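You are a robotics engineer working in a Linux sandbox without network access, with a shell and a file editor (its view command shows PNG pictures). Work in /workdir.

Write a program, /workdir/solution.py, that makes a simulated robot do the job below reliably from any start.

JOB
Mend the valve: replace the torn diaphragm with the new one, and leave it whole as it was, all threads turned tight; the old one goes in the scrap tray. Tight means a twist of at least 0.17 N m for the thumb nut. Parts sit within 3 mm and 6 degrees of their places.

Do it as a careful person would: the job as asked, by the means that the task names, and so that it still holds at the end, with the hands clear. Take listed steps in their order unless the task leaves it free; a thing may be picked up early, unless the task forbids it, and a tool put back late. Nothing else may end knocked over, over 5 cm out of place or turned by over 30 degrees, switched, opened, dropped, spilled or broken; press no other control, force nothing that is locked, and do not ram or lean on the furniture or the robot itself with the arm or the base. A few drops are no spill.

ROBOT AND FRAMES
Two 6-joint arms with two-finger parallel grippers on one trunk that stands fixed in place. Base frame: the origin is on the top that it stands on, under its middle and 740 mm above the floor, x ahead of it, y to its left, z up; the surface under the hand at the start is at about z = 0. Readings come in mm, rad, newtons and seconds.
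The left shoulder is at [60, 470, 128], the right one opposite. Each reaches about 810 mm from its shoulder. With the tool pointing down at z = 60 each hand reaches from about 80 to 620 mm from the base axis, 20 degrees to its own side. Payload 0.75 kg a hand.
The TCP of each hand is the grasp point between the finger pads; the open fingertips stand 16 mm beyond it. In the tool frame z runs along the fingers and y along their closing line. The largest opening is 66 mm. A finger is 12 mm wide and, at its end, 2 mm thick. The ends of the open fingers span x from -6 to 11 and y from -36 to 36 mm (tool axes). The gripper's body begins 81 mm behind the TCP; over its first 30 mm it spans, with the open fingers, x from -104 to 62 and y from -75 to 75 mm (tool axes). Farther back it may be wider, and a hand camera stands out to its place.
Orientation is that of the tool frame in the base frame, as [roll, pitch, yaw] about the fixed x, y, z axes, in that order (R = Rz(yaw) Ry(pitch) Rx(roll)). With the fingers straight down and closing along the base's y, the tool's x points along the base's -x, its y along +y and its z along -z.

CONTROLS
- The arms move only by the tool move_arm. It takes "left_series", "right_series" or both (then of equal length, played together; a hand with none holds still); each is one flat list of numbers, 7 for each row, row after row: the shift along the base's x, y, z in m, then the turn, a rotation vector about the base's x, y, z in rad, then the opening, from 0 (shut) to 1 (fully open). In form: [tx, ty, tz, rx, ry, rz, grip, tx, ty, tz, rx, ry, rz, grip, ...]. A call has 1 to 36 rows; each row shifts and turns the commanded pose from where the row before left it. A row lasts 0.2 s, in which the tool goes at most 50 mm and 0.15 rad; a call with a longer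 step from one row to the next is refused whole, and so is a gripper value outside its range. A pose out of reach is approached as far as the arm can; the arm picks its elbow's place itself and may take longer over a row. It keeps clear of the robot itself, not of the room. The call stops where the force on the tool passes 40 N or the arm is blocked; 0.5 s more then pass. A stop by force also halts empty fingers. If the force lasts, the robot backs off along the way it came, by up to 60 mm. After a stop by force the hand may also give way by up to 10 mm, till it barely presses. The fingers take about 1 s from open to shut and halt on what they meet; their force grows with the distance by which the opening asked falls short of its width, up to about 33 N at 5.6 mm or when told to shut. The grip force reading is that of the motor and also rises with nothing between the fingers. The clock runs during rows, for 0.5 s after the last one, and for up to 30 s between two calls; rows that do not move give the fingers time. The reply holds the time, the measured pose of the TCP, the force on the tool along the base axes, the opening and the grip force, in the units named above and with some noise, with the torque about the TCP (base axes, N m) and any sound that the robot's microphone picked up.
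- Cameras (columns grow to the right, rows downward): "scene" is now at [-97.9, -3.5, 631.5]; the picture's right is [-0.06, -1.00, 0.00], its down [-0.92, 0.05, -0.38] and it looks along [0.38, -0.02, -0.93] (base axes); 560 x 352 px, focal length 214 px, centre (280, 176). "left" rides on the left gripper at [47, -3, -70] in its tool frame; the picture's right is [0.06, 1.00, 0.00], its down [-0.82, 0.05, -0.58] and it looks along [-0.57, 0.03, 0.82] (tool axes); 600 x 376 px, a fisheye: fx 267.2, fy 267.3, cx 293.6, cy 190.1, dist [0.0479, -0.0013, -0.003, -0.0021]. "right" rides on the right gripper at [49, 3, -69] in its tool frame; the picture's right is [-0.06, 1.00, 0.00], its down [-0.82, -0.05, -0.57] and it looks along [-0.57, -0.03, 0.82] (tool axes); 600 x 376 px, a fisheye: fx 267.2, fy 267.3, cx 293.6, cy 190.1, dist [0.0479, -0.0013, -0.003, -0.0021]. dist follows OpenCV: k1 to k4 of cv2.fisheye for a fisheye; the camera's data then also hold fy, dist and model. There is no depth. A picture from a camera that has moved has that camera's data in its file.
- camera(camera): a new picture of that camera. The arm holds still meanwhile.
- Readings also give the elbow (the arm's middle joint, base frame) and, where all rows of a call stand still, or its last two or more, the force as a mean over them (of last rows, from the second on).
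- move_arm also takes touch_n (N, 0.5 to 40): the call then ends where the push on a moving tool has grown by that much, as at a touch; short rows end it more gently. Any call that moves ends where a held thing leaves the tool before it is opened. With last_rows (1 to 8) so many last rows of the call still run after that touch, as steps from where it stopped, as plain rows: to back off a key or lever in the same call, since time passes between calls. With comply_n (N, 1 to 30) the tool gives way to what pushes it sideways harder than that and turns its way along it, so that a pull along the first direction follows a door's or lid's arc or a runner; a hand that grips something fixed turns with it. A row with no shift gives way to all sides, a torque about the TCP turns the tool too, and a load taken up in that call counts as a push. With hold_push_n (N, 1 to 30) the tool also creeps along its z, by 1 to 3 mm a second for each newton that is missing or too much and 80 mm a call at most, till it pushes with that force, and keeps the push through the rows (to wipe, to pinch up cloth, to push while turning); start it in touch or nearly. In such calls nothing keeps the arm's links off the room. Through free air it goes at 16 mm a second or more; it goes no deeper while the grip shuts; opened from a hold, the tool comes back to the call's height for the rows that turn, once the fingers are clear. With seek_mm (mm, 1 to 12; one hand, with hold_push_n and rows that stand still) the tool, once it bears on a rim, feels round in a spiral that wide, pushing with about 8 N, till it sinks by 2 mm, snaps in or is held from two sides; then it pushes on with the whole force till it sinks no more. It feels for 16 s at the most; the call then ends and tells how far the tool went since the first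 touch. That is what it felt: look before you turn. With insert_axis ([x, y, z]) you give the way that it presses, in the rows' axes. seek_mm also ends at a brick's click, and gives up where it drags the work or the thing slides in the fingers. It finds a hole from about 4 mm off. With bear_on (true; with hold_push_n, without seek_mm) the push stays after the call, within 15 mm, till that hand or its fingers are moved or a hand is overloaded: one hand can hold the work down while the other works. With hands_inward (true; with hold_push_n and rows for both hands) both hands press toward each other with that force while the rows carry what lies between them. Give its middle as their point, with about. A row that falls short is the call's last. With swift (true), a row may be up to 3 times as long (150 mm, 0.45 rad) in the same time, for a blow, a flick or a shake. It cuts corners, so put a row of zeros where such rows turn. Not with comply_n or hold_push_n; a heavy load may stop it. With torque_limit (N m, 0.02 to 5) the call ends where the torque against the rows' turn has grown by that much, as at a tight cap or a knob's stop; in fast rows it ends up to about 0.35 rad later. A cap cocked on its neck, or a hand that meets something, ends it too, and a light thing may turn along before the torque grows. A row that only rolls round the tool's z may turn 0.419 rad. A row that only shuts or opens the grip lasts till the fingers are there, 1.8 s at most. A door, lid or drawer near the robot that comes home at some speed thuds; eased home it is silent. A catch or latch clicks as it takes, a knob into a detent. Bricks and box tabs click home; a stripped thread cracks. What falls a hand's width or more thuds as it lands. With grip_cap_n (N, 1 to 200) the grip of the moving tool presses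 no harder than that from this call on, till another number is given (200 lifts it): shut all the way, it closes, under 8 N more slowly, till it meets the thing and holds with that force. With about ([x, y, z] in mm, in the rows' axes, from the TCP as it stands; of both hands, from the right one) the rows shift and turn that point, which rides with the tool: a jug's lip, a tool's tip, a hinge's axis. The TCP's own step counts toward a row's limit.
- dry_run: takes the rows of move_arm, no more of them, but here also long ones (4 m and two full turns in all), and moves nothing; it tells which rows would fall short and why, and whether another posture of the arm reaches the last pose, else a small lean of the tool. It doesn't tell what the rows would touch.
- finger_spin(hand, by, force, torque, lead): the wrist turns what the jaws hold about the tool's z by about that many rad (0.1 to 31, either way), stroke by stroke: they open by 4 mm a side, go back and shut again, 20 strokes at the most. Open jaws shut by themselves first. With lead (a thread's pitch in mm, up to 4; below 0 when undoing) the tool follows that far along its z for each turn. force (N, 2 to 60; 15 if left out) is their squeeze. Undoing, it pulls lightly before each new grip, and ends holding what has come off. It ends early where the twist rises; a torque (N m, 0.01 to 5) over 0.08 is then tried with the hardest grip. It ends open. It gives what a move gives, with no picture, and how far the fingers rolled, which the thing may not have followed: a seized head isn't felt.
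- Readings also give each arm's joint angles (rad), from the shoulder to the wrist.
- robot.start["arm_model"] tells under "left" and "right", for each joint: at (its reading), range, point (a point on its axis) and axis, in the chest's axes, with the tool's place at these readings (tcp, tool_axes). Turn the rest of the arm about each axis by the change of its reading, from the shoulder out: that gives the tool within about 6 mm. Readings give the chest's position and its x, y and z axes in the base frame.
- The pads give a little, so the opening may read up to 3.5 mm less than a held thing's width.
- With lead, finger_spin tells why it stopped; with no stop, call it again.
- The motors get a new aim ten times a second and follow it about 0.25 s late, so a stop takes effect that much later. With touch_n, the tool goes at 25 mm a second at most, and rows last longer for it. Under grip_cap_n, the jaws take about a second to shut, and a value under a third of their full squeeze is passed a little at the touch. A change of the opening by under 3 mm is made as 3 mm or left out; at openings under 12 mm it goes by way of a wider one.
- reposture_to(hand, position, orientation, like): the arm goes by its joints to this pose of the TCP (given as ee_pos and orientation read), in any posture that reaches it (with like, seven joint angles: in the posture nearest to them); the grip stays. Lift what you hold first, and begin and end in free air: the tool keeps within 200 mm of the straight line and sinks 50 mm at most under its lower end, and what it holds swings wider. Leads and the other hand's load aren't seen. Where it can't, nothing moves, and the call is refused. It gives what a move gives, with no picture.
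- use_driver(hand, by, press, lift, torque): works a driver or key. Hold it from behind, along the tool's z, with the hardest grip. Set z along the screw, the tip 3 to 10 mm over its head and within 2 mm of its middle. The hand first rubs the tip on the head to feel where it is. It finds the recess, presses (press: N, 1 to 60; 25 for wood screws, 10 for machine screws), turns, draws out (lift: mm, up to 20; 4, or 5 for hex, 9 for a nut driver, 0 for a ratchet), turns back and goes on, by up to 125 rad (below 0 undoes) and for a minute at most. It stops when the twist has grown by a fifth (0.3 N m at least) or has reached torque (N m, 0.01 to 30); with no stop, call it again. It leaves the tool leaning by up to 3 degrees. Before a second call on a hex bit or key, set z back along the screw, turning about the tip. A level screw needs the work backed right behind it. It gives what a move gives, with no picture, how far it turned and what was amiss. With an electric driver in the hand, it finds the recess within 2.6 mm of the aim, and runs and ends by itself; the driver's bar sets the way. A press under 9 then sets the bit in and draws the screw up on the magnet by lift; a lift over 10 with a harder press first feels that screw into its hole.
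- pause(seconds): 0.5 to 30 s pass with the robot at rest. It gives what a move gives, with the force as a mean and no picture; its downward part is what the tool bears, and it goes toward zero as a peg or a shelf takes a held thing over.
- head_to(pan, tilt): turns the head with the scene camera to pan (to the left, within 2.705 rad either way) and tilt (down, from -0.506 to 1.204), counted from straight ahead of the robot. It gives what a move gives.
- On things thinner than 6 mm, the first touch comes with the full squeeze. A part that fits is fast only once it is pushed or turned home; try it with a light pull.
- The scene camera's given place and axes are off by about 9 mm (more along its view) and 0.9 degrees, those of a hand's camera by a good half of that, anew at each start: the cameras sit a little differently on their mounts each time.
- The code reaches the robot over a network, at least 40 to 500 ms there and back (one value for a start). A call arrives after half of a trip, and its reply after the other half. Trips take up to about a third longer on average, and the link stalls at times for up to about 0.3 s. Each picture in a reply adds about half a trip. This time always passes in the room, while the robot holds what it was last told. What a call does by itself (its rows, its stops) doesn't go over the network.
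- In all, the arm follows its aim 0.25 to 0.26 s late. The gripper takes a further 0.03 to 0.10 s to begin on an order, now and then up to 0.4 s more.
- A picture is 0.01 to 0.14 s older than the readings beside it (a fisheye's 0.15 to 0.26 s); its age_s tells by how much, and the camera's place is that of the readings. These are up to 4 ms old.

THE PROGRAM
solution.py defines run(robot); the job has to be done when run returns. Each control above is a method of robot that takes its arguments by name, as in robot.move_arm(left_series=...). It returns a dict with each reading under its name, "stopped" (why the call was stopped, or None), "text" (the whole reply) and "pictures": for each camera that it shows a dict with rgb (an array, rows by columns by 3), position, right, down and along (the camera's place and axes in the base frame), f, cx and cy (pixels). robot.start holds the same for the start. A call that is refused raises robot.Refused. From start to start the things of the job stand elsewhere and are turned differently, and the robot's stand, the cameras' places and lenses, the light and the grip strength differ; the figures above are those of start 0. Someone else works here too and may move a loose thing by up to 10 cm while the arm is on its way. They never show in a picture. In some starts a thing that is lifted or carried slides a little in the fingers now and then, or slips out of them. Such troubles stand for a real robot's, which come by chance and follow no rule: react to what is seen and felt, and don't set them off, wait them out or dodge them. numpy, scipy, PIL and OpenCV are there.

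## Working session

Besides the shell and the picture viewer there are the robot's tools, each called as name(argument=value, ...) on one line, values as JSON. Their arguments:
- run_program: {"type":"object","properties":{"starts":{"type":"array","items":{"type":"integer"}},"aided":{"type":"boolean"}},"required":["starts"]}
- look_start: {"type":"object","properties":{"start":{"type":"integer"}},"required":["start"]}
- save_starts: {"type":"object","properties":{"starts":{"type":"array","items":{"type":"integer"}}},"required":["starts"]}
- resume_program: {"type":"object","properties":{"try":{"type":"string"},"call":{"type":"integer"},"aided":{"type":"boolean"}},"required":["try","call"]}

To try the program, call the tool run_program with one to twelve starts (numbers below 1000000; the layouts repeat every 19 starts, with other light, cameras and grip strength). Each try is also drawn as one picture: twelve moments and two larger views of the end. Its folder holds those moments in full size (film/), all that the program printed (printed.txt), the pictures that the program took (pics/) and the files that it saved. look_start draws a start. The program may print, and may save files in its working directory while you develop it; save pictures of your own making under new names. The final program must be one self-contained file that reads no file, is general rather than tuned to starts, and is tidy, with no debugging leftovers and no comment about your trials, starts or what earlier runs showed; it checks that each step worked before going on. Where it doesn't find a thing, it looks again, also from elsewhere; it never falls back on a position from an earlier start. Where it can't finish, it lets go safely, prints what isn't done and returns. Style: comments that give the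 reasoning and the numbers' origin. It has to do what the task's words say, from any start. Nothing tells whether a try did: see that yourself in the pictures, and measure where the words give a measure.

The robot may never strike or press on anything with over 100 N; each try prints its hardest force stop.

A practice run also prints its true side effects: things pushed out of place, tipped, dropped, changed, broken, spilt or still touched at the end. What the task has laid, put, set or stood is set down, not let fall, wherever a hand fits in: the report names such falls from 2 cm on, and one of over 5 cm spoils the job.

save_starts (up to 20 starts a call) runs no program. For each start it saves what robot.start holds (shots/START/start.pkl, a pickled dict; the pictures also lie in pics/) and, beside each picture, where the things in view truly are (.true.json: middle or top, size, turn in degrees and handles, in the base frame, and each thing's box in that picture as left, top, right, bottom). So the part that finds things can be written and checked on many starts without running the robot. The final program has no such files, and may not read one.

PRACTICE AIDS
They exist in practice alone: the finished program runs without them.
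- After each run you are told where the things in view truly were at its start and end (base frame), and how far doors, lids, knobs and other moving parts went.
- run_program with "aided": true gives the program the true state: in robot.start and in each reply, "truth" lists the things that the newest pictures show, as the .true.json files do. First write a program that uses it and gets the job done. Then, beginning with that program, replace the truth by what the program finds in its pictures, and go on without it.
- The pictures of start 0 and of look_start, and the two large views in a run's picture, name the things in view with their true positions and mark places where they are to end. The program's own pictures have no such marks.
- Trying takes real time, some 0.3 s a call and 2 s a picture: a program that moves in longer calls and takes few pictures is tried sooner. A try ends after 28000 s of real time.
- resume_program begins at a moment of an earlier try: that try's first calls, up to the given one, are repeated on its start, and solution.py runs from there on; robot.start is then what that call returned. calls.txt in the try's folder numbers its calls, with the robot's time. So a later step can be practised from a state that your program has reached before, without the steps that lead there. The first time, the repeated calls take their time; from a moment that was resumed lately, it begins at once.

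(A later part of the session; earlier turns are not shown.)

```bash
cd /workdir/dev && cat src/30_shapes.py src/40_arm.py
```

```text
# ----------------------------------------------------------------- shapes
# Sizes in mm, measured by fitting these outlines to hand camera pictures from several sides.

STUDS = [(42.0, 42.0), (-42.0, -42.0), (42.0, -42.0), (-42.0, 42.0)]  # crosswise, as a flange is done up
BODY_TOP = 70.0
NUT_SEAT = 78.0
STUD_TOP = 91.0
TIPS = 16.0  # the fingertips stand this far beyond the TCP
WIDEST = 66.0
SIDES = np.array([(1, 0, 0), (0, 1, 0), (-1, 0, 0), (0, -1, 0)])


def finger_outline(opening):
    """Three straight edges of each finger in the tool frame: its end, its far side and its back."""
    rows = []
    for way in (1, -1):
        def at(x, out, z):
            return x, way * (opening / 2 + out), z
        rows += [line(at(6.5, 0.07, 16.2), at(-0.5, -0.04, 15.9), (0, way, 0), LIGHT, 8),
                 line(at(-2.0, 0.15, 13.9), at(-23.0, 6.1, -44.5), (0, way, 0), LIGHT, 24),
                 line(at(9.0, 3.3, 13.15), at(15.3, 16.7, -17.65), (-1, -way, 0), LIGHT, 20)]
    return np.vstack(rows)


@functools.lru_cache(maxsize=None)
def finger_solids(opening):
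    blade = [(-1.3, 0, 16), (8.3, 0, 16), (-1.3, 2, 16), (8.4, 2, 16), (-28, 7.5, -58), (35, 7.5, -58),
             (-10, 21, -27), (17, 21, -27), (-28, 34, -58), (30, 34, -58)]
    knuckle = list(itertools.product((15, 34), (6, 36), (-62, -36)))
    return [Solid([(x, way * (opening / 2 + out), z) for x, out, z in corners])
            for way in (1, -1) for corners in (blade, knuckle)]


def square(eye, half, foot, top, colour, fades=1, corner=6):
    """The silhouette of a square slab: the lower edge of the sides that show, else the upper one."""
    rows = []
    if eye[2] < foot:
        foot, top = top, foot
    for out in SIDES:
        middle = half * out + (0, 0, foot if eye @ out > half else top)
        along = (half - corner) * np.cross(out, (0, 0, 1))
        rows.append(line(middle - along, middle + along, fades * out, colour, 20))
    return np.vstack(rows)


# A shape's origin is the middle of its foot. period is the turn after which it looks the same (0 if
# it is round), and middle the height about which its colour lies. The pads take it grip_height above
# its foot, where it has this width. rests are the tilts, in degrees, at which it can lie on a level top.

class Nut:
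    name, colour, period, middle, rests = "thumb nut", YELLOW, 0, 10.0, (0, 47, 90, 180)
    radius, height, grip_height, width = 12.4, 15.0, 10.0, 23.0
    solids = [drum(radius, 5, height), drum(7, 0, 5)]

    @staticmethod
    def outline(eye):
        # Brass on brass shows no edge, so each part's border counts only where the other is not behind it.
        head, collar = silhouette(eye, 12.4, 5, 15, YELLOW, 48), silhouette(eye, 7, 0, 5, YELLOW, 24)
        rows = [own[np.isinf(other.entry(eye, 2 * own[:, :3] - eye, 0.5))]
                for own, other in zip((collar, head), Nut.solids)]
        if eye[2] - 10 > 0.4 * norm(eye[:2]):
            rows.append(ring(eye, (0, 0, 15), 3.0, YELLOW, fades=-1, count=18))
        elif 10 - eye[2] > 0.4 * norm(eye[:2]):  # in the collar, the bore turns dark only 0.9 mm down
            rows.append(ring(eye, eye * (0.9, 0.9, 0) / -eye[2], 3.25, YELLOW, fades=-1, count=18))
        return np.vstack(rows)


class Bonnet:
    name, colour, period, middle, rests = "bonnet", GREEN, 90 * DEG, 8.0, (0, 121)
    radius, height, grip_height, width = 76.0, 72.0, 50.0, 29.5
    solids = [block((-54, 54), (-54, 54), (0, 8)), drum(24, 8, 34), drum(15, 34, height)]

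    @staticmethod
    def outline(eye):
        return np.vstack([square(eye, 54, 0.3, 7.8, GREEN), ring(eye, (0, 0, 45.4), 15, YELLOW, "near"),
                          ring(eye, (0, 0, 60.4), 15, YELLOW, "near", -1)])


class Spring:
    name, colour, period, middle, rests = "spring", STRIPED, 0, 13.0, (0, 90)
    radius, height, grip_height, width = 11.0, 26.0, 14.0, 20.0
    solids = [drum(10.7, 0.5, 25.5)]

    @staticmethod
    def outline(eye):
        return silhouette(eye, 10.7, 0.8, 25.2, STRIPED)


class NewDiaphragm:
    name, colour, period, middle, rests = "new diaphragm", BLUE, 0, 3.0, (0, 140, 180)
    radius, height, grip_height, width = 29.0, 24.0, 13.0, 14.0
    solids = [drum(radius, 0, 6), drum(7, 6, height)]

    @classmethod
    def outline(cls, eye):
        face, back = (6, 2) if eye[2] > 3 else (0, 4)
        return np.vstack([ring(eye, (0, 0, face), 28.65, cls.colour, "far", count=60),
                          ring(eye, (0, 0, back), 28.65, cls.colour, "front", count=60),
                          ring(eye, (0, 0, 6), 7, cls.colour, "front", -1, 24),
                          ring(eye, (0, 0, 24), 7, LIGHT, "far", count=24)])


class TornDiaphragm(NewDiaphragm):
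    name, colour = "torn diaphragm", BROWN


class Tray:
    name, colour, period = "scrap tray", RED, 90 * DEG
    radius, height, floor = 85.0, 22.0, 4.0
    solids = [Solid(apply(upright(0, 0, 0, k * period), block((54, 60), (-60, 60), (0, 22)).corners))
              for k, period in enumerate([period] * 4)]

    @staticmethod
    def outline(eye):
        return square(eye, 59.8, 0, 22, RED, corner=12)


class Leaflet:
    """An A3 sheet on an easel; its origin is the middle of the sheet's foot, and it leans toward x."""

    name, colour = "leaflet", PAPER
    solids = [Solid([(x, y, z) for x, z in ((0, 0), (135, 265), (138, 0)) for y in (-210, 210)]),
              block((0, 193), (-210, 210), (0, 3))]
    # Points on the lower part of the sheet: on bare paper, and on its two large drawings.
    blank = [(135 * k, y, 265 * k) for k in (0.06, 0.38) for y in (-170, -130, -90, -50, -20, 70, 160)]
    drawings = [(135 * k, y, 265 * k) for k in (0.2, 0.27) for y in (-145, -125, -105, 15, 30, 45)]

    @staticmethod
    def outline(eye):
        return np.vstack([line((0, -205, 0), (0, 205, 0), (-1, 0, 0), PAPER, 40)]
                         + [line((0, 210 * way, 0), (68, 210 * way, 133), (0, way, 0), PAPER, 20) for way in (1, -1)])


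class Body:
    """The valve's body, its pipes (along y) and the board that they are screwed to."""

    pipes = block((-28, 28), (-134, 134), (11, 62))
    solids = [block((-54, 54), (-54, 54), (58, BODY_TOP)), pipes, block((-50, 50), (-130, 130), (0, 11)),
              *(drum(2.9, BODY_TOP, STUD_TOP, x, y) for x, y in STUDS)]

    @staticmethod
    def outline(eye):
        rows = [square(eye, 54, 57.8, 69.7, LIGHT, -1)]
        for out in SIDES:
            middle, along = (50, 130, 0) * out, (45, 120, 0) * np.cross(out, (0, 0, 1))
            # Where the board's side shows, its upper and lower edge can't be told apart.
            if (eye - middle) @ out < 8:
                rows.append(line(middle - along + (0, 0, 11), middle + along + (0, 0, 11), out, WOOD, 24))
        for x, y in STUDS:
            rows += [flanks(eye, x, y, 2.9, 72, 85, LIGHT, count=8),
                     ring(eye, (x, y, STUD_TOP), 2.2, LIGHT, "far", count=16),
                     ring(eye, (x, y, BODY_TOP), 2.9, LIGHT, "near", count=16)]
        return np.vstack(rows)


class Stand:
    """The robot's own fixed parts: the arms' feet, and the camera's mast, which leans back."""

    solids = [drum(47, 0, 68), drum(32, 68, 124),
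              Solid([(x + dx, y, z) for x, z in ((0, 124), (-150, 500)) for dx in (-18, 18) for y in (-16, 16)]),
              *(solid for y in (470, -470) for solid in (drum(108, 0, 18, 60, y), drum(75, 18, 150, 60, y),
                                                         block((-150, 0), (y - 55, y + 55), (0, 60))))]


class Assembly:
    """Several shapes, each at its place in a common frame."""

    def __init__(self, members):
        self.members = members
        self.solids = [Solid(apply(place, solid.corners)) for shape, place in members for solid in shape.solids]

    def outline(self, eye):
        rows = []
        for shape, place in self.members:
            own = shape.outline(apply(inv(place), eye))
            turn = place[:3, :3].T
            rows.append(np.c_[apply(place, own[:, :3]), own[:, 3:6] @ turn, own[:, 6:9] @ turn, own[:, 9]])
        return np.vstack(rows)


class Valve(Assembly):
    name, colour, period, radius = "valve", GREEN, 180 * DEG, 76.0

    def __init__(self):
        super().__init__([(Body, np.eye(4)), (Bonnet, upright(0, 0, BODY_TOP))]
                         + [(Nut, upright(x, y, NUT_SEAT)) for x, y in STUDS])


def sightings(view, shape, level, spread=(10, 10, 3, 0.005, 0.005, 0.1)):
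    """Every place where the shape stands on the bench, with its share of fitting edges, best first.

    level is about the height at which its colour shows. The leaflet's drawings have the same colours,
    but not the size and the perspective that the real things would have there.
    """
    found = []
    for blob in blobs(view.classes[shape.colour] > 0.5, 10)[:12]:
        middle = view.on_level(blob.mean(0), level)
        if norm(middle) < 700:
            yaws = np.arange(0, shape.period + DEG, 6 * DEG)
            guess = search(view, shape, upright(*middle[:2]), min(24, shape.radius), yaws)
            found.append(fit([view], shape, guess, spread, (8, 6, 4, 3, 2)))
    return best_first(found)


def leaflet_sightings(view):
    """The same for the leaflet: any straight border of paper may be its foot, from either corner on."""
    def paper(place, points):
        pixels = view.pixels(apply(place, points))
        return (sample(view.classes, np.array([PAPER]), pixels[None])[0] * view.inside(pixels)).mean()

    found = []
    for border in cv2.findContours((view.classes[PAPER] > 0.5).astype(np.uint8), cv2.RETR_LIST,
                                   cv2.CHAIN_APPROX_SIMPLE)[-2]:
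        corners = view.on_level(cv2.approxPolyDP(border, 2, True)[:, 0], 0)
        for a, b in zip(corners, np.roll(corners, 1, 0)):
            if 70 < norm(b - a) < 480 and norm(a) < 750:
                yaw = np.arctan2(a[0] - b[0], b[1] - a[1])
                for end, way in ((a, 1), (b, -1)):
                    guess = upright(*end, yaw) @ pose((0, 210 * way, 0))
                    place, share = fit([view], Leaflet, guess, (30, 30, 10, 0.02, 0.02, 0.1), (10, 8, 6, 4, 3))
                    share *= len(visible_outline(view, Leaflet, place)) / len(Leaflet.outline(None))
                    found.append((place, share * (paper(place, Leaflet.blank) - paper(place, Leaflet.drawings))))
    return best_first(found)


def best_of(found, least_share):
    return found[0][0] if found and found[0][1] > least_share else None


def mount_from_fingers(shots, given):
    """The camera's true pose in the tool frame, from pictures of the fingers at known openings."""
    steps = np.arange(-16, 16.1, 2)
    shifts = np.array(list(itertools.product(steps, repeat=3)))
    score = 0
    for opening, view in shots:
        outline = finger_outline(opening)
        _, normals = in_picture(view, outline, inv(given))
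        trials = view.project(apply(inv(given), outline[:, None, :3] - shifts))
        score = score + contrast(view, outline, trials, normals, 3) + contrast(view, outline, trials, normals, 6)
    twist = np.r_[shifts[score.argmax()], 0, 0, 0]
    sightings = [(view, finger_outline(opening), lambda t: inv(moved(given, t))) for opening, view in shots]
    for reach in (8, 5, 3, 2):
        twist, share = refine(sightings, twist, np.array([5, 5, 5, 0.01, 0.01, 0.01]), reach)
    return moved(given, twist), share


# -------------------------------------------------------------------- arms

JOINTS = [0, 1, 3, 4, 5, 6]  # the third of the seven readings is a fixed joint
# Friction, from creeping each joint to and fro (rad): how far the command must lead before the
# joint follows, and how far off it lands once it has broken loose.
SLACK = np.array([3, 10, 6, 4, 5, 3]) * 1e-3
SCATTER = np.array([1, 3, 1.6, 2.5, 2.5, 2]) * 1e-3
STILL = np.zeros(6)
UP = np.eye(6)[2]
FINE = np.array([0.5, 0.5, 1.2, 0.7 * DEG, 0.7 * DEG, 0.7 * DEG])
WRIST = (0, 0, -200)  # in the tool frame
LIMB = 303.0  # the length of the upper arm, and of the forearm
STRETCH = 2 * LIMB - 18  # from shoulder to wrist, with the elbow still a little bent
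MOST_LEAN = 42 * DEG  # at 50 degrees the hand's housing would be down at the fingertips' level
MOST_ROLL = 170 * DEG  # the last joint's stop comes at 175 degrees


class Arm:
    """One arm. Its poses are true ones: the readings plus the errors that its camera has shown."""

    def __init__(self, robot, side):
        self.robot, self.side, self.reading = robot, side, robot.start
        model = robot.start["arm_model"][side]
        chest = frame(robot.start["chest position"], np.array(robot.start["chest axes"]).T)
        self.zero = np.array(model["at"])[JOINTS]
        self.limits = np.array(model["range"])[JOINTS]
        self.points = apply(chest, model["point"])[JOINTS]
        axes = np.array(model["axis"])[JOINTS] @ chest[:3, :3].T
        self.axes = axes / norm(axes, axis=1, keepdims=True)
        self.zero_tool = chest @ frame(model["tcp"], np.array(model["tool_axes"]).T)
        self.shoulder = self.points[1]
        self.roll_sense = -np.sign(self.axes[5] @ self.zero_tool[:3, 2])  # the arms mirror each other
        self.given_mount = inv(self.read_pose()) @ View(robot.start["pictures"][side]).pose
        self.mount = self.given_mount
        self.fixes = []  # (joint readings, true tool pose) from each good look at the valve
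        self.joint_error = np.zeros(6)
        self.stand_error = np.zeros(6)
        self.local_error = np.zeros(6)  # what the nearest fix showed beyond these two
        self.opening = WIDEST
        self.load, self.hold = None, None  # the thing in the fingers, and its pose in the tool frame
        self.lead = np.zeros(6)  # where in its slack each joint's command is thought to be
        self.joints = self.zero
        # The robot starts commanded straight down and sags by under a degree from there.
        self.commanded_axis = np.array([0.0, 0.0, -1.0])
        self.note(robot.start)

    def read(self, name):
        return np.array(self.reading[f"{self.side}_{name}"], float)

    @property
    def width(self):
        return float(self.read("width"))

    @property
    def fell_short(self):
        return "out of reach" in self.reading.get("text", "")

    def read_pose(self):
        return pose(self.read("ee_pos"), Rotation.from_euler("xyz", self.read("orientation")).as_rotvec())

    def note(self, reply):
        self.reading = reply
        self.joints = self.solve(self.read_pose(), self.read("joint angles")[JOINTS])
        axis = self.read_pose()[:3, 2]
        if reply.get("stopped") or self.fell_short or norm(axis - self.commanded_axis) > 0.08:
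            self.commanded_axis, self.lead = axis, np.zeros(6)  # a stop makes the measured pose the commanded one
        return reply.get("stopped")

    def chain(self, joints):
        """The tool's pose and the Jacobian at these joint angles."""
        link, axes, points = np.eye(4), [], []
        for axis, point, angle in zip(self.axes, self.points, joints - self.zero):
            axes.append(link[:3, :3] @ axis)
            points.append(apply(link, point))
            link = link @ pose(point, axis * angle) @ pose(-point)
        tool = link @ self.zero_tool
        return tool, np.c_[np.cross(axes, tool[:3, 3] - points), axes].T

    def solve(self, target, joints):
        """The joint angles near these that give the pose, or come closest to it."""
        weight = np.array([1, 1, 1, 200, 200, 200])
        for _ in range(40):
            tool, jacobian = self.chain(joints)
            error, jacobian = between(tool, target) * weight, jacobian * weight[:, None]
            if norm(error) < 0.01:
                break
            step = np.linalg.solve(jacobian.T @ jacobian + 20 * np.eye(6), jacobian.T @ error)
            joints = joints + step / max(1, abs(step).max() / 0.4)
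        return joints

    def modelled(self, joints):
        return moved(self.chain(joints + self.joint_error)[0], self.stand_error)

    @property
    def tool(self):
        return moved(self.modelled(self.joints), self.local_error)

    def learn(self, true_tool):
        """Fit an offset of each joint and a shift of the stand to all the fixes so far."""
        self.fixes = [fix for fix in self.fixes if norm(fix[0] - self.joints) > 0.1] + [(self.joints, true_tool)]
        expected = np.array([0.03, 0.02, 0.02, 0.05, 0.05, 0.05, 15, 15, 5])
        noise = np.array([0.7, 0.7, 0.7, 0.005, 0.005, 0.005])
        for _ in range(2):
            errors = np.r_[self.joint_error, self.stand_error[:3]]
            slopes = [np.c_[self.chain(joints + self.joint_error)[1], np.eye(6, 3)] / noise[:, None]
                      for joints, _ in self.fixes]
            misfits = [between(self.modelled(joints), tool) / noise for joints, tool in self.fixes]
            errors += np.linalg.lstsq(np.vstack(slopes + [np.diag(1 / expected)]),
                                      np.concatenate(misfits + [-errors / expected]), rcond=None)[0]
            self.joint_error, self.stand_error = errors[:6], np.r_[errors[6:], 0, 0, 0]
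        self.recall(self.joints)

    def recall(self, joints):
        if self.fixes:
            joints, tool = min(self.fixes, key=lambda fix: norm((fix[0] - joints) * (3, 3, 3, 1, 1, 1)))
            self.local_error = between(self.modelled(joints), tool)

    def bearing(self, point):
        return np.arctan2(point[1] - self.shoulder[1], point[0] - self.shoulder[0])

    def heading(self, tool):
        """The tool's yaw, counted so that it is continuous over the wrist's range."""
        bearing = self.bearing(apply(tool, WRIST))
        return bearing + wrap(yaw_of(tool) - bearing)

    def posture(self, target):
        """The joint readings at which the tool would truly be at the target."""
        bearing = self.bearing(apply(target, WRIST))
        waist = self.zero[0] + self.axes[0, 2] * wrap(bearing - self.bearing(apply(self.zero_tool, WRIST)))
        roll = self.roll_sense * (self.heading(target) - bearing)
        target = moved(target, -self.stand_error - self.local_error)
        return self.solve(target, np.array([waist, 0.3, 1.3, 0, 1.4, roll])) - self.joint_error

    def forearm(self, tool):
        """The frame at the wrist whose x points away from the elbow."""
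        wrist = apply(tool, WRIST)
        arm = wrist - self.shoulder
        slope = np.arccos(min(norm(arm) / (2 * LIMB), 1)) - np.arctan2(arm[2], norm(arm[:2]))
        return pose(wrist) @ tipped(self.bearing(wrist), slope)

    def within_reach(self, target):
        """The pose, drawn in toward the shoulder as far as the arm's length needs."""
        arm = apply(target, WRIST) - self.shoulder - self.stand_error[:3]
        excess = 1 - np.sqrt(max(STRETCH ** 2 - arm[2] ** 2, 0)) / norm(arm[:2])
        return pose(-max(excess, 0) * arm * (1, 1, 0)) @ target

    def reaches(self, target, spare=0):
        arm = apply(target, WRIST) - self.shoulder - self.stand_error[:3]
        if norm(arm) > STRETCH - spare or norm(arm[:2]) < 170 or np.pi - tilt_of(target) > MOST_LEAN + 2 * DEG:
            return False
        joints = self.posture(target)  # a straight wrist would make the forearm whirl round
        return joints[4] > 0.35 and (abs(joints - self.limits.mean(1)) < np.ptp(self.limits, 1) / 2 - 0.2).all()

    def path(self, start, end, pace):
        """Poses along a straight line, pace mm and at most the allowed 0.15 rad apart.

        The fingers' direction takes the shortest way, so that the wrist stays within reach.
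        """
        swing = np.cross(start[:3, 2], end[:3, 2])
        swing *= np.arctan2(norm(swing), start[:3, 2] @ end[:3, 2]) / (norm(swing) + 1e-12)
        spin = self.heading(start) - self.heading(end)
        spin += wrap(yaw_of(inv(start) @ pose(turn=-swing) @ end) - spin)
        way = np.r_[(end - start)[:3, 3], swing]
        count = int(max(norm(way[:3]) / pace, (abs(spin) + norm(swing)) / 0.145)) + 1
        return [moved(start, way * k) @ upright(0, 0, 0, spin * k) for k in np.linspace(0, 1, count + 1)]

    def play(self, twists, **options):
        """One move_arm call with a row for each twist; gives the reason if it was stopped."""
        for twist in twists:
            self.commanded_axis = apply(pose(turn=twist[3:]), self.commanded_axis)
        rows = np.concatenate([np.r_[twist[:3] / 1000, twist[3:], self.opening / WIDEST] for twist in twists])
        try:
            stopped = self.note(self.robot.move_arm(**{f"{self.side}_series": rows.tolist()}, **options))
        except self.robot.Refused as refusal:
            raise Trouble(f"a move was refused: {refusal}") from refusal
        if self.load:
            self.load.place = self.tool @ self.hold
            if self.width < 3 or "left the tool" in (stopped or ""):
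                thing, self.load = self.load, None
                thing.lose()
                raise Trouble(f"the {thing.shape.name} slipped out of the fingers")
        return stopped

    def grip(self, opening):
        self.opening = opening
        self.play([STILL] * 2)
        return self.width

    def roll(self, angle, step=0.41, **options):
        """Let the fingers get to their opening, then turn the last joint alone, anticlockwise seen from above."""
        count, before = int(abs(angle) / step) + 1, self.read_pose()
        stopped = self.play([STILL] + [np.r_[0, 0, 0, -self.commanded_axis * angle / count]] * count, **options)
        if self.opening and not stopped:  # a free hand that wobbles shows how far off the axis was
            wobble, chord = complex(*(self.read_pose() - before)[:2, 2]), 1 - np.exp(-1j * angle)
            off = wobble * chord.conjugate() / (abs(chord) ** 2 + 0.5)
            self.commanded_axis = self.commanded_axis + (off.real, off.imag, 0)
            self.commanded_axis /= norm(self.commanded_axis)
        return stopped

    def shift(self, change, pace):
        """Move the command by these joint angles, along a straight line, pace mm a row."""
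        path = self.path(self.chain(self.joints)[0], self.chain(self.joints + change)[0], pace)
        twists = [between(a, b) for a, b in zip(path, path[1:])] + [STILL]  # pictures are 0.26 s old
        self.lead = np.clip(self.lead + change, -SLACK, SLACK)
        return any(self.play(twists[first:first + 36]) for first in range(0, len(twists), 36))

    def past_slack(self, change, chosen):
        return change + 0.7 * (np.sign(change) * SLACK - self.lead) * chosen

    def go(self, target, pace=30):
        change = self.posture(target) - self.joints
        if self.shift(self.past_slack(change, abs(change) > SLACK), pace):
            raise Trouble(f"the {self.side} arm was stopped: {self.reading['stopped']}")

    def settle(self, target, tolerance=FINE, tries=12):
        """Nudge the tool onto the target, moving only those joints that help more than they scatter."""
        for attempt in range(tries + 1):
            error = between(self.tool, target) / tolerance
            if abs(error).max() < 1 or attempt == tries:
                break
            jacobian = self.chain(self.joints)[1] / tolerance[:, None]
            plans = []
            for chosen in np.array(list(itertools.product((False, True), repeat=6))[1:]):
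                change = np.zeros(6)
                change[chosen] = np.linalg.lstsq(jacobian[:, chosen], error, rcond=None)[0]
                cost = ((error - jacobian @ change) ** 2).sum() + 0.5 * ((jacobian * SCATTER)[:, chosen] ** 2).sum()
                plans.append((cost, self.past_slack(change, chosen)))
            # Free joints show up to 7 N of friction; more means that the hand bears on something.
            if self.shift(min(plans, key=lambda plan: plan[0])[1], 10) or norm(self.read("wrist_force")) > 12:
                break
        TRACE("settle", attempt, dg(error * tolerance))
        return abs(error).max() < 1

    def lower(self, free, most):
        """Sink by most mm, or till something bears the hand once it has sunk by free mm.

        The shoulder is about level with the work, so turning it alone moves the fingers straight
        down, while the other joints stay stuck where they were settled.
        """
        top, force = self.tool[2, 3], self.read("wrist_force")[2]
        for _ in range(int(most / 2) + 10):
            sunk, push = top - self.tool[2, 3], self.read("wrist_force")[2] - force
            TRACE("  lower", sunk, push, self.tool[:2, 3])
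            # Taking up the shoulder's friction reads as about 5 N.
            if sunk > most or push > (9 if sunk > free else 22):
                break
            if self.shift(np.eye(6)[1] * -2 / self.chain(self.joints)[1][2, 1], 10):
                break
        return top - self.tool[2, 3]

    def look(self):
        view = View(self.robot.camera(camera=self.side)["pictures"][self.side])
        view.pose = self.tool @ self.mount
        view.fingers = view.hiding = [(inv(self.mount), solid) for solid in finger_solids(round(self.width))]
        return view
```

```bash
cd /workdir/dev && cat src/50_bench.py
```

```text
# ------------------------------------------------------------------- bench

# The hand behind the fingers, in the tool frame: rail, housing, camera and wrist.
HAND = [block((-30, 30), (-75, 75), (-111, -81)), block((-104, 62), (-40, 40), (-150, -90)),
        block((25, 76), (-25, 25), (-120, -55)), block((-35, 35), (-35, 35), (-235, -111))]
FOREARM = block((-LIMB, 0), (-35, 35), (-30, 30))
TOP = block((-1000, 1000), (-1000, 1000), (-100, 0))
PINCH = np.array([3.3, 0, 13.5])  # the pads meet at their ends; this is the middle of that patch in the tool frame
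PAD_GIVE = 1.35  # the opening reads this much less than what is held
PLAY = 12.0  # the fingers open by this much more than what they go around
ROOMY = 3000  # a tool pose costs less than this if nothing but the top under the part is within some 10 mm
ROUND = np.arange(0, 360, 15) * DEG
COMPASS = np.c_[np.cos(ROUND), np.sin(ROUND), 0 * ROUND][::3]


class Thing:
    def __init__(self, shape, place, landmark=False):
        self.shape, self.place, self.seat = shape, place, place
        self.landmark = landmark  # it is part of the valve now, and so helps to tell where the valve is
        self.lost = False

    @property
    def seated(self):
        return not self.lost and norm((self.place - self.seat)[:3, 3]) < 9

    @property
    def grip(self):
        """The height and width at which it is taken."""
        if issubclass(self.shape, NewDiaphragm) and tilt_of(self.place) > 100 * DEG:  # only its rim is on offer
            return self.shape.middle, 57.3
        if self.shape is Nut and tilt_of(self.place) > 100 * DEG:  # leaning fingertips need 6 mm under the grip
            return Nut.height / 2, Nut.width
        return self.shape.grip_height, self.shape.width

    def widths_in(self, hold):
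        """The least and the most that it may measure between the pads; taken askew, it turns as they shut."""
        if abs(hold[1, 2]) < 0.2:
            return self.grip[1], self.grip[1]
        return min(self.shape.width, self.shape.height), np.hypot(self.shape.width, self.shape.height)

    def opening_for(self, hold):
        return min(self.widths_in(hold)[1] + PLAY, WIDEST)

    def lose(self):
        self.place, self.lost, self.landmark = upright(*self.place[:2, 3], 0, yaw_of(self.place)), True, False

    def found_at(self, place):
        """Note its place, with no tilt if it about stands, and if it is round, with its y axis level."""
        if self.shape is Spring and tilt_of(place) > 100 * DEG:  # its ends are alike
            place = upturned(Spring, place)
        if tilt_of(place) < 4 * DEG:
            place = upright(*place[:3, 3], yaw_of(place))
        if self.shape.period or tilt_of(place) < 4 * DEG:
            place = same_way(place, self.place, self.shape.period)
        else:
            place = pose(place[:3, 3]) @ tipped(np.arctan2(place[1, 2], place[0, 2]), tilt_of(place))
        self.place, self.lost = place, False


def in_fingers(grip_height, lean=0.0):
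    """Where a part is in the tool frame when it is gripped with the fingers at this angle to its axis."""
    return inv(pointing_down((0, 0, grip_height), 0, lean) @ pose(-PINCH))


def leaning(thing, leans):
    """For each of these angles, the two holds that have the fingers at it."""
    return [[in_fingers(thing.grip[0], angle) for angle in {lean, -lean}] for lean in leans]


def askew(thing, leans):
    """For each of these leans of the hand, the holds that take a small part by its middle, any way round."""
    middle = apply(thing.place, (0, 0, thing.shape.height / 2))
    return [[inv(pointing_down(middle, yaw, lean) @ pose(-PINCH)) @ thing.place for yaw in ROUND] for lean in leans]


def upturned(shape, place):
    return place @ pose((0, 0, shape.height), (0, np.pi, 0))


def same_way(place, like, period):
    """The place, turned about its own axis by whole periods till it is nearest to another."""
    other = inv(place) @ like
    turn = np.arctan2(other[1, 0] - other[0, 1], other[0, 0] + other[1, 1]) if period else yaw_of(other)
    return place @ upright(0, 0, 0, turn - wrap(turn, period) if period else turn)


class Bench:
    """What stands where, and how to see it and get to it. The valve as first seen fixes the frame."""

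    def __init__(self, robot):
        self.robot = robot
        self.arms = [Arm(robot, "left"), Arm(robot, "right")]
        self.things = []
        self.stand = self.add(Stand, np.eye(4))
        self.body = None
        self.leaflet = self.add(Leaflet, np.eye(4))
        self.leaflet.lose()
        self.leaflet_share = 0.45  # of its best sighting so far; other straight borders get up to 0.4
        self.head_error = 0.0  # by how much the scene camera's given place is too high
        self.working = None  # the arm that is away from its rest
        self.misses = []  # the tool poses of the grips that have failed since the last good one

    def add(self, shape, place, landmark=False):
        self.things.append(Thing(shape, place, landmark))
        return self.things[-1]

    def nearest_arm(self, point):
        return min(self.arms, key=lambda arm: norm(arm.shoulder - point))

    # Getting about

    def obstacles(self, ignored=()):
        """The solids of the bench's top and of the things on it, each with its place."""
        return [(np.eye(4), TOP)] + [(thing.place, solid) for thing in self.things for solid in thing.shape.solids
                                     if thing not in ignored and not thing.lost]

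    @staticmethod
    def gaps(arm, tool, opening, obstacles, with_load=True):
        """The gaps around the hand, its load and the forearm at this pose."""
        own = [(tool, solid) for solid in HAND + finger_solids(round(opening))]
        if arm.load and with_load:
            own += [(tool @ arm.hold, solid) for solid in arm.load.shape.solids]
        return np.r_[gaps_between(own, obstacles), gaps_between([(arm.forearm(tool), FOREARM)], obstacles)]

    def best_tool(self, arm, thing, place, hold, turns=ROUND, rise=55, spare=0):
        """Of the tool poses that hold the thing at this place, turned any of these ways, the roomiest.

        Gives its cost too, which is infinite if none will do.
        """
        best, least, obstacles = None, np.inf, self.obstacles([thing])
        sunk = max(-corners_of(thing.shape, place)[:, 2].min(), 0)  # the bench is as far off as what lies on it
        for turn in turns:
            tool = place @ upright(0, 0, 0, turn) @ inv(hold)
            cost = 20 * abs(arm.heading(tool) - arm.bearing(tool[:3, 3])) + 3000 * abs(tool[2, 1])  # level jaws
            for miss in self.misses:  # what has failed is likely to fail again within some 40 mm and 30 degrees
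                cost += 2 * ROOMY * np.exp(-(norm(between(miss, tool) / (40, 40, 40, 0.5, 0.5, 0.5)) ** 2))
            if cost < least and arm.reaches(tool, spare) and arm.reaches(raised(tool, rise), spare):
                gaps = self.gaps(arm, raised(tool, sunk), thing.opening_for(hold), obstacles, with_load=False)
                cost += (np.maximum(25 - gaps, 0) ** 2).sum() + 20 * (np.maximum(6 - gaps, 0) ** 2).sum()
                if gaps.min() > -1.5 and cost < least:  # the solids are a little larger than life
                    best, least = tool, cost
        return best, least

    def berth(self, arm, tool):
        """The gap to the robot's own fixed parts."""
        stand = [(self.stand.place, solid) for solid in Stand.solids]
        return self.gaps(arm, tool, max(arm.opening, arm.width), stand).min()

    def is_clear(self, arm, start, end):
        """Whether the straight way keeps 12 mm from things, and from the robot 25 mm or about what its ends do."""
        path, obstacles = arm.path(start, end, 20), self.obstacles([self.stand, arm.load])
        if any(self.gaps(arm, tool, max(arm.opening, arm.width), obstacles).min() < 12 for tool in path):
            return False
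        berths = [self.berth(arm, tool) for tool in path]
        return min(berths) > np.clip(min(berths[0], berths[-1]) - 5, -2, 25)

    def crossing(self, arm, start, end):
        """The two poses at the lowest height at which the hand and its load get from one to the other, if any."""
        lowest = min(max(start[2, 3], end[2, 3]), 220)  # higher up, the wrist may not bend far enough
        if norm((end - start)[:2, 3]) > 30:  # over anything low that may have been moved into the way
            lowest = max(lowest, 35 + (arm.hold[2, 3] if arm.load else TIPS))
        for height in np.arange(lowest, 360, 10):
            ends = [arm.within_reach(at_height(tool, max(height, tool[2, 3]))) for tool in (start, end)]
            if self.is_clear(arm, *ends):
                climbs = arm.path(start, ends[0], 30)[1:] + arm.path(end, ends[1], 30)[1:]
                return ends if all(self.berth(arm, tool) > -2 for tool in climbs) else None
        return None

    def route(self, arm, target):
        """Up, across and down.

        A load rises or sinks beside the higher end, so that it has little to fall. Near the mast,
        the hand has to move aside before it can turn or rise.
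        """
        def peril(poses):
            return sum(norm(between(a, b) * (1, 1, 1, 150, 150, 150)) * (a + b)[2, 3] ** 2
                       for a, b in zip(poses, poses[1:]))

        def consider(*stops):
            crossings = [self.crossing(arm, a, b) for a, b in zip(stops, stops[1:])]
            if all(crossings):
                routes.append([here, *itertools.chain(*crossings), target])

        here, routes = arm.tool, []
        low, high = sorted((here, target), key=lambda tool: tool[2, 3])
        consider(here, target)
        if arm.load and (high - low)[2, 3] > 40:
            for aside, out in itertools.product((55, 85), COMPASS):
                top = pose((aside + arm.load.shape.radius) * out) @ high
                foot = at_height(top, low[2, 3])
                if (all(peril([low, foot, top, high]) < peril(route) for route in routes)
                        and arm.reaches(top) and self.is_clear(arm, foot, top)):
                    consider(here, foot, target)
        soaring = all(max(tool[2, 3] for tool in route) > max(high[2, 3], 150) + 60 for route in routes)
        for out in COMPASS if soaring else ():
            asides = [pose(120 * out) @ tool for tool in (here, target)]
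            for stops in (asides[:1], asides[1:], asides):
                if all(map(arm.reaches, stops)):
                    consider(here, *stops, target)
        if not routes:
            raise NoWay("there is no clear way for the hand")
        return min(routes, key=peril)

    def travel(self, arm, target):
        if self.working not in (None, arm):
            self.rest(self.working)
        self.working = arm
        arm.recall(arm.posture(target))
        stops = self.route(arm, target)[1:]
        TRACE("travel", arm.side, target[:3, 3], yaw_of(target) / DEG, "heights", [round(s[2, 3]) for s in stops])
        if stops[-2][2, 3] > target[2, 3] + 30:  # where the reach has drawn the hand in, the end is still upright
            stops.insert(-1, arm.within_reach(raised(target, 20)))
        strayed = False
        for stop in stops:
            if strayed and not self.is_clear(arm, arm.tool, stop):
                break
            way = between(arm.tool, stop)
            if (abs(way) > 6 * FINE).any():
                arm.go(stop, 30 if norm(way[:2]) > abs(way[2]) else 15)
            strayed = arm.fell_short and norm((arm.tool - stop)[:3, 3]) > 25
        if strayed:
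            raise NoWay(f"the {arm.side} arm cannot go that way")

    def rest(self, arm):
        self.travel(arm, pointing_down((arm.shoulder[0] + 220, arm.shoulder[1], 330), 0))
        self.working = None

    def free_spots(self, thing, near):
        """Points on the bare bench where a thing could wait: first those with room all round, near ones first."""
        view, step = self.overview(), 5
        grid = np.stack(np.meshgrid(np.arange(-180, 640, step), np.arange(-600, 600, step), 0), -1)[:, :, 0]
        bare = cv2.remap(view.bare.astype(np.uint8), view.pixels(grid).astype(np.float32), None, cv2.INTER_NEAREST)
        bare[[0, -1]], bare[:, [0, -1]] = 0, 0
        for other in self.things:
            for solid in other.shape.solids if other is not thing else ():
                cells = (apply(other.place, solid.corners) - grid[0, 0])[:, :2] / step
                cv2.fillConvexPoly(bare, cv2.convexHull(cells.round().astype(np.int32)), 0)
        room = (cv2.distanceTransform(bare, cv2.DIST_L2, 5) * step - thing.shape.radius)[::4, ::4]
        for least, most in ((38, np.inf), (22, 38), (10, 22)):
            yield from sorted(grid[::4, ::4][(least < room) & (room <= most)], key=lambda p: norm(p - near))[:80]

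    # Looking

    def overview(self):
        """A picture from the head. Each one renews the leaflet's place, as the arms have to keep clear of it."""
        view = View(self.robot.camera(camera="scene")["pictures"]["scene"])
        view.pose = raised(view.pose, -self.head_error)
        for place, share in leaflet_sightings(view)[:1]:
            TRACE("leaflet", (place @ pose((96.5, 0, 0)))[:3, 3], share)
            if share > min(self.leaflet_share, 0.85):
                self.leaflet.place, self.leaflet.lost = upright(*place[:2, 3], 0, yaw_of(place)), False
                self.leaflet_share = share
        return view

    def overviews(self):
        """Pictures from the head, with the arms out of the way: straight ahead first, then from elsewhere."""
        if self.working:
            self.rest(self.working)
        for pan, tilt in ((0, 1.1), (0.6, 1.0), (-0.6, 1.0), (0, 0.8), (0, 1.2)):
            self.robot.head_to(pan=pan, tilt=tilt)
            yield self.overview()

    def views_from(self, arm, tools):
        """Hand camera pictures from those of these poses that the hand can get to."""
        for tool in tools:
            try:
                self.travel(arm, tool)
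            except NoWay:
                continue
            yield self.look(arm)

    def views_over(self, arm, point, distance=200):
        """Hand camera pictures of a point from three sides."""
        for yaw in arm.bearing(point) + np.array([-55, 0, 55]) * DEG:
            # The fingers leave free what lies within 35 degrees of straight under the camera.
            back = 0.38 * distance - 20
            tool = pointing_down(point + (-back * np.cos(yaw), -back * np.sin(yaw), distance), yaw)
            for tool in [arm.within_reach(raised(tool, by)) for by in range(0, 250, 10)]:
                if (norm((tool[:3, 3] - arm.shoulder)[:2]) > 150 and self.berth(arm, tool) > 15
                        and self.is_clear(arm, tool, tool)):
                    yield from self.views_from(arm, [tool])
                    break

    def views_around(self, thing, point):
        """Close, slanting pictures of a point from up to three sides where nothing is in between."""
        arm, chosen = self.nearest_arm(point), []
        arm.opening, point = WIDEST, point + (0, 0, thing.shape.middle)
        for leans, farther, turn in itertools.product(((15,), (35, 0), (-30,)), (1, 1.4, 1.9), ROUND[::2]):
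            for lean in leans:
                # The ray 25 degrees off the fingers' direction passes clear of their tips.
                ray = farther * (130 + 1.2 * thing.shape.radius) * np.array([-0.42, 0, 0.91])
                tool = pointing_down(point, arm.bearing(point) + turn, lean * DEG) @ pose(-arm.mount[:3, 3] - ray)
                eye = apply(tool, arm.mount[:3, 3])
                side = (eye - point) / norm(ray)
                if (len(chosen) < 3 and all(norm(side - other) > 0.55 for other, _ in chosen) and arm.reaches(tool)
                        and self.first_met(eye, point[None])[0][0] > 0.93 and self.berth(arm, tool) > 15
                        and self.is_clear(arm, tool, raised(tool, 60))):
                    chosen.append((side, tool))
        return self.views_from(arm, sorted((tool for _, tool in chosen), key=arm.heading))

    def first_met(self, eye, points, swollen=None):
        """How far (0 to 1) each line from the eye to a point gets, and the shape that it ends on.

        The swollen shape counts as larger by the 1.5 % of its distance to which its place in a picture is known.
        """
        ways, shapes = [np.ones(len(points))], [None]
        for thing in self.things:
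            back = inv(thing.place)
            margin = 0.015 * norm(apply(back, eye)) * (thing.shape is swollen)
            for solid in () if thing.lost else thing.shape.solids:
                ways.append(solid.entry(apply(back, eye), apply(back, points), margin))
                shapes.append(thing.shape)
        return np.min(ways, 0), [shapes[index] for index in np.argmin(ways, 0)]

    def veil(self, view, sought):
        """Tell the view what may stand in front of the sought things."""
        back = inv(view.pose)
        view.hiding = view.fingers + [(back @ thing.place, solid) for thing in self.things
                                      if thing not in sought and not thing.lost for solid in thing.shape.solids]
        return view

    def look(self, arm, at_load=True):
        """A hand camera picture. If it shows enough of the valve, the arm learns from it where it is."""
        landmarks = [thing for thing in self.things if thing.landmark]
        view, here = self.veil(arm.look(), landmarks), self.body.place
        valve = Assembly([(thing.shape, inv(here) @ thing.place) for thing in landmarks])
        count = len(visible_outline(view, valve, here))
        if count > 85 and norm(view.pose[:3, 3] - here[:3, 3]) < 380:
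            spread = np.array([2, 2, 2, 0.01, 0.01, 0.01]) * (1 if len(arm.fixes) > 2 else 3)
            place, share = best_first(fit([view], valve, guess, spread)
                                      for guess in (here, search(view, valve, here, 12)))[0]
            TRACE("aim", arm.side, dg(between(arm.tool, here @ inv(place) @ arm.tool)), share, count)
            if share > 0.55:
                arm.learn(here @ inv(place) @ arm.tool)
                view.pose = arm.tool @ arm.mount
        if arm.load and at_load:
            self.check_hold(arm, view)
        KEEP("view", view.pose, arm.mount, arm.width, [(t.shape.__name__, t.place) for t in self.things])
        return view

    def check_hold(self, arm, view):
        """Measure how the load sits in the fingers: they centre it sideways, but it may slide or pivot."""
        outside, view.pose, view.hiding = view.pose, arm.mount, view.fingers
        shape, spread = arm.load.shape, (3, 1, 3, 0.02, 0.04, 0.02)
        if issubclass(shape, NewDiaphragm):  # all of it looks as squashed as the part between the pads
            shape = Assembly([(shape, np.diag([1, min((arm.width + PAD_GIVE) / arm.load.grip[1], 1), 1, 1]))])
        hold, share = fit([view], shape, arm.hold, spread)
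        if share < 0.6:
            pivots = [0] if shape is Spring else np.arange(-0.6, 0.7, 0.2)  # a coil's vague outline fits at any
            guesses = [pose(PINCH + (x, 0, z), (0, pivot, 0)) @ pose(-PINCH) @ arm.hold
                       for x in (-5, 0, 5) for z in (-5, 0, 5, 10) for pivot in pivots]
            fits = [fit([view], shape, guess, spread) for guess in guesses]
            hold, share = best_first([(hold, share + 0.25)] + fits)[0]
        TRACE("hold", arm.load.shape.name, dg(between(arm.hold, hold)), share, hold[:3, 3], TRUE(arm.load))
        if share >= 0.6:
            arm.hold = hold
        view.pose, arm.load.place = outside, arm.tool @ arm.hold

    def measure(self, view, thing):
        """Renew a thing's place from a picture, if it still lies about where and how it did."""
        shape = thing.shape
        self.veil(view, [thing])
        yaws = np.arange(-12, 13, 4) * DEG if shape.period else (0.0,)
        spread = (6, 6, 0.5 if shape is Spring else 2, 0.02, 0.02, 0.1)  # a coil's size tells its distance badly
        place, share = best_first(fit([view], shape, guess, spread)
                                  for guess in (thing.place, search(view, shape, thing.place, 20, yaws)))[0]
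        TRACE("measure", shape.name, dg(between(thing.place, place)), share, place[:3, 3], TRUE(thing))
        found = share > 0.5 and abs((place - thing.place)[2, 3]) < 8
        if found and shape is Nut:  # an upturned one looks much the same from above
            found = fit([view], Nut, upturned(Nut, at_height(place, thing.place[2, 3])), spread)[1] < share + 0.03
        if found:
            thing.found_at(place)
        return found

    def spot(self, view, thing):
        """Look anywhere in a picture for a thing that stands on the bench and has no like."""
        place = best_of(sightings(self.veil(view, [thing]), thing.shape, 8), 0.7)
        if place is not None:
            thing.found_at(at_height(place, 0))
            TRACE("spot", thing.shape.name, place[:3, 3])
        return place is not None

    # Searching for a part that has been dropped or moved

    def patches(self, view, thing):
        """Where patches of a thing's colour and size show, and how likely each is to be it (up to 1)."""
        shape, eye, found = thing.shape, view.pose[:3, 3], []
        view.hiding, mask = view.fingers, view.classes[shape.colour] > 0.5
        points = view.on_level(np.argwhere(mask)[:, ::-1], 0)
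        ways, met = self.first_met(eye, points, shape)
        points = eye + ways[:, None] * (points - eye)
        behind = np.zeros((*mask.shape, 3))
        behind[mask] = points
        # The leaflet's drawings, the other nuts and the solenoid's band have the parts' colours too.
        highest = np.array([{Leaflet: 5, shape: -np.inf}.get(other, 105) for other in met])
        mask[mask] = (points[:, 2] < highest) & view.clear(apply(inv(view.pose), points))
        rows, columns = np.indices(mask.shape)
        for blob in blobs(mask, 8)[:40]:
            point, (column, row) = np.median(behind[blob[:, 1], blob[:, 0]], axis=0), blob.mean(0)
            radii = np.hypot(columns - column, rows - row) * norm(point - eye) / view.focal[0] / shape.radius
            away = norm(point - thing.place[:3, 3])
            if away < 500:
                likeness = mask[radii < 0.9].mean() - mask[abs(radii - 1.75) < 0.25].mean()
                # The pipes' ribbed unions look like the spring, and nothing stays lying on them.
                on_pipe = Body.pipes.gap(apply(inv(self.body.place), [point])) < 3
                if likeness > 0.3:
                    found.append((point, likeness - away / 500 - 0.4 * on_pipe))
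        return best_first(found)

    def may_lie(self, thing, place):
        """Whether a thing there would be in its seat, or would rest on something without being in it."""
        if norm((place - thing.seat)[:3, 3]) < 25 and tilt_of(place) < 45 * DEG:
            return True
        solids = [(place, solid) for solid in thing.shape.solids]
        return abs(gaps_between(solids, self.obstacles([thing, self.stand])).min()) < 5.5

    def ways_to_lie(self, thing, views, point):
        """Each way in which the thing may lie near a point, and how well that fits the pictures."""
        shape = thing.shape
        seen = [(view, patch) for view in views for patch, _ in self.patches(view, thing)
                if norm(view.pixels(patch) - view.pixels(point)) < 80]
        seen = seen[:6] or [(view, point) for view in views]
        for view in views:
            self.veil(view, [thing])
        # Lying flat is the rule, so leaning on something has to fit distinctly better.
        for tilt, give, doubt in [(tilt * DEG, 0.002, 0) for tilt in shape.rests] + [(tilt, 0.3, 0.15)
                                                                                     for tilt in ROUND[1:12:2]]:
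            spread, fits = (8, 8, 2 + 20 * give, give, give, 0.3), []
            for (view, patch), yaw in itertools.product(seen, ROUND[::2]):
                guess, ray = tipped(yaw, tilt) @ pose((0, 0, -shape.middle)), view.pose[:3, 3] - patch
                guess = pose(patch - ray / ray[2] * corners_of(shape, guess)[:, 2].min()) @ guess
                fits.append(fit([view], shape, guess, spread, (12, 8, 5, 3)))
            for guess, _ in best_first(fits)[:8]:
                place = fit(views, shape, guess, spread)[0]
                if self.may_lie(thing, place):
                    # The arm's pose is good to a few mm only, so in the end each picture judges by itself.
                    shares = [max(fit([view], shape, near, (2, 2, 2, 0.01, 0.01, 0.02))[1]
                                  for near in (place, search(view, shape, place, 8))) for view in views]
                    yield place, (np.mean(shares) + np.median(shares)) / 2 - doubt

    def examine(self, thing, point):
        """Look closely at a point; if the thing is there, note how it lies."""
        fits = best_first(self.ways_to_lie(thing, list(self.views_around(thing, point)), point))
        TRACE("examine", thing.shape.name, point.round(), [(round(tilt_of(p) / DEG), round(s, 2)) for p, s in fits[:1] + [f for f in fits if abs(tilt_of(f[0]) - tilt_of(fits[0][0])) > 0.3][:1]])
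        place = best_of(fits, 0.55)
        if place is not None:
            thing.found_at(place)
            TRACE("   is", thing.place[:3, 2], TRUE(thing))
        return place is not None

    def search_views(self, last):
        """Sets of pictures: with a hand from over a place, from the head, and with a hand from all round."""
        def from_over(point):
            arm = self.nearest_arm(point)
            arm.opening = WIDEST
            return self.views_over(arm, point)

        yield from_over(last)
        yield self.overviews()
        for out in SIDES:
            yield from_over(last + 130 * out)

    def find(self, thing):
        """Look for a lost part; after each set of pictures, examine the likeliest patches so far."""
        patches, examined = [], []
        for views in self.search_views(thing.place[:3, 3]):
            patches = best_first(patches + [patch for view in views for patch in self.patches(view, thing)])
            for least in (-np.inf, 0.3, 0.5):
                point = best_of([new for new in patches if all(norm(new[0] - old) > 25 for old in examined)], least)
                if point is None:
                    break
                if self.examine(thing, point):
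                    return
                examined.append(point)
        raise Trouble(f"the {thing.shape.name} is nowhere to be seen")
```

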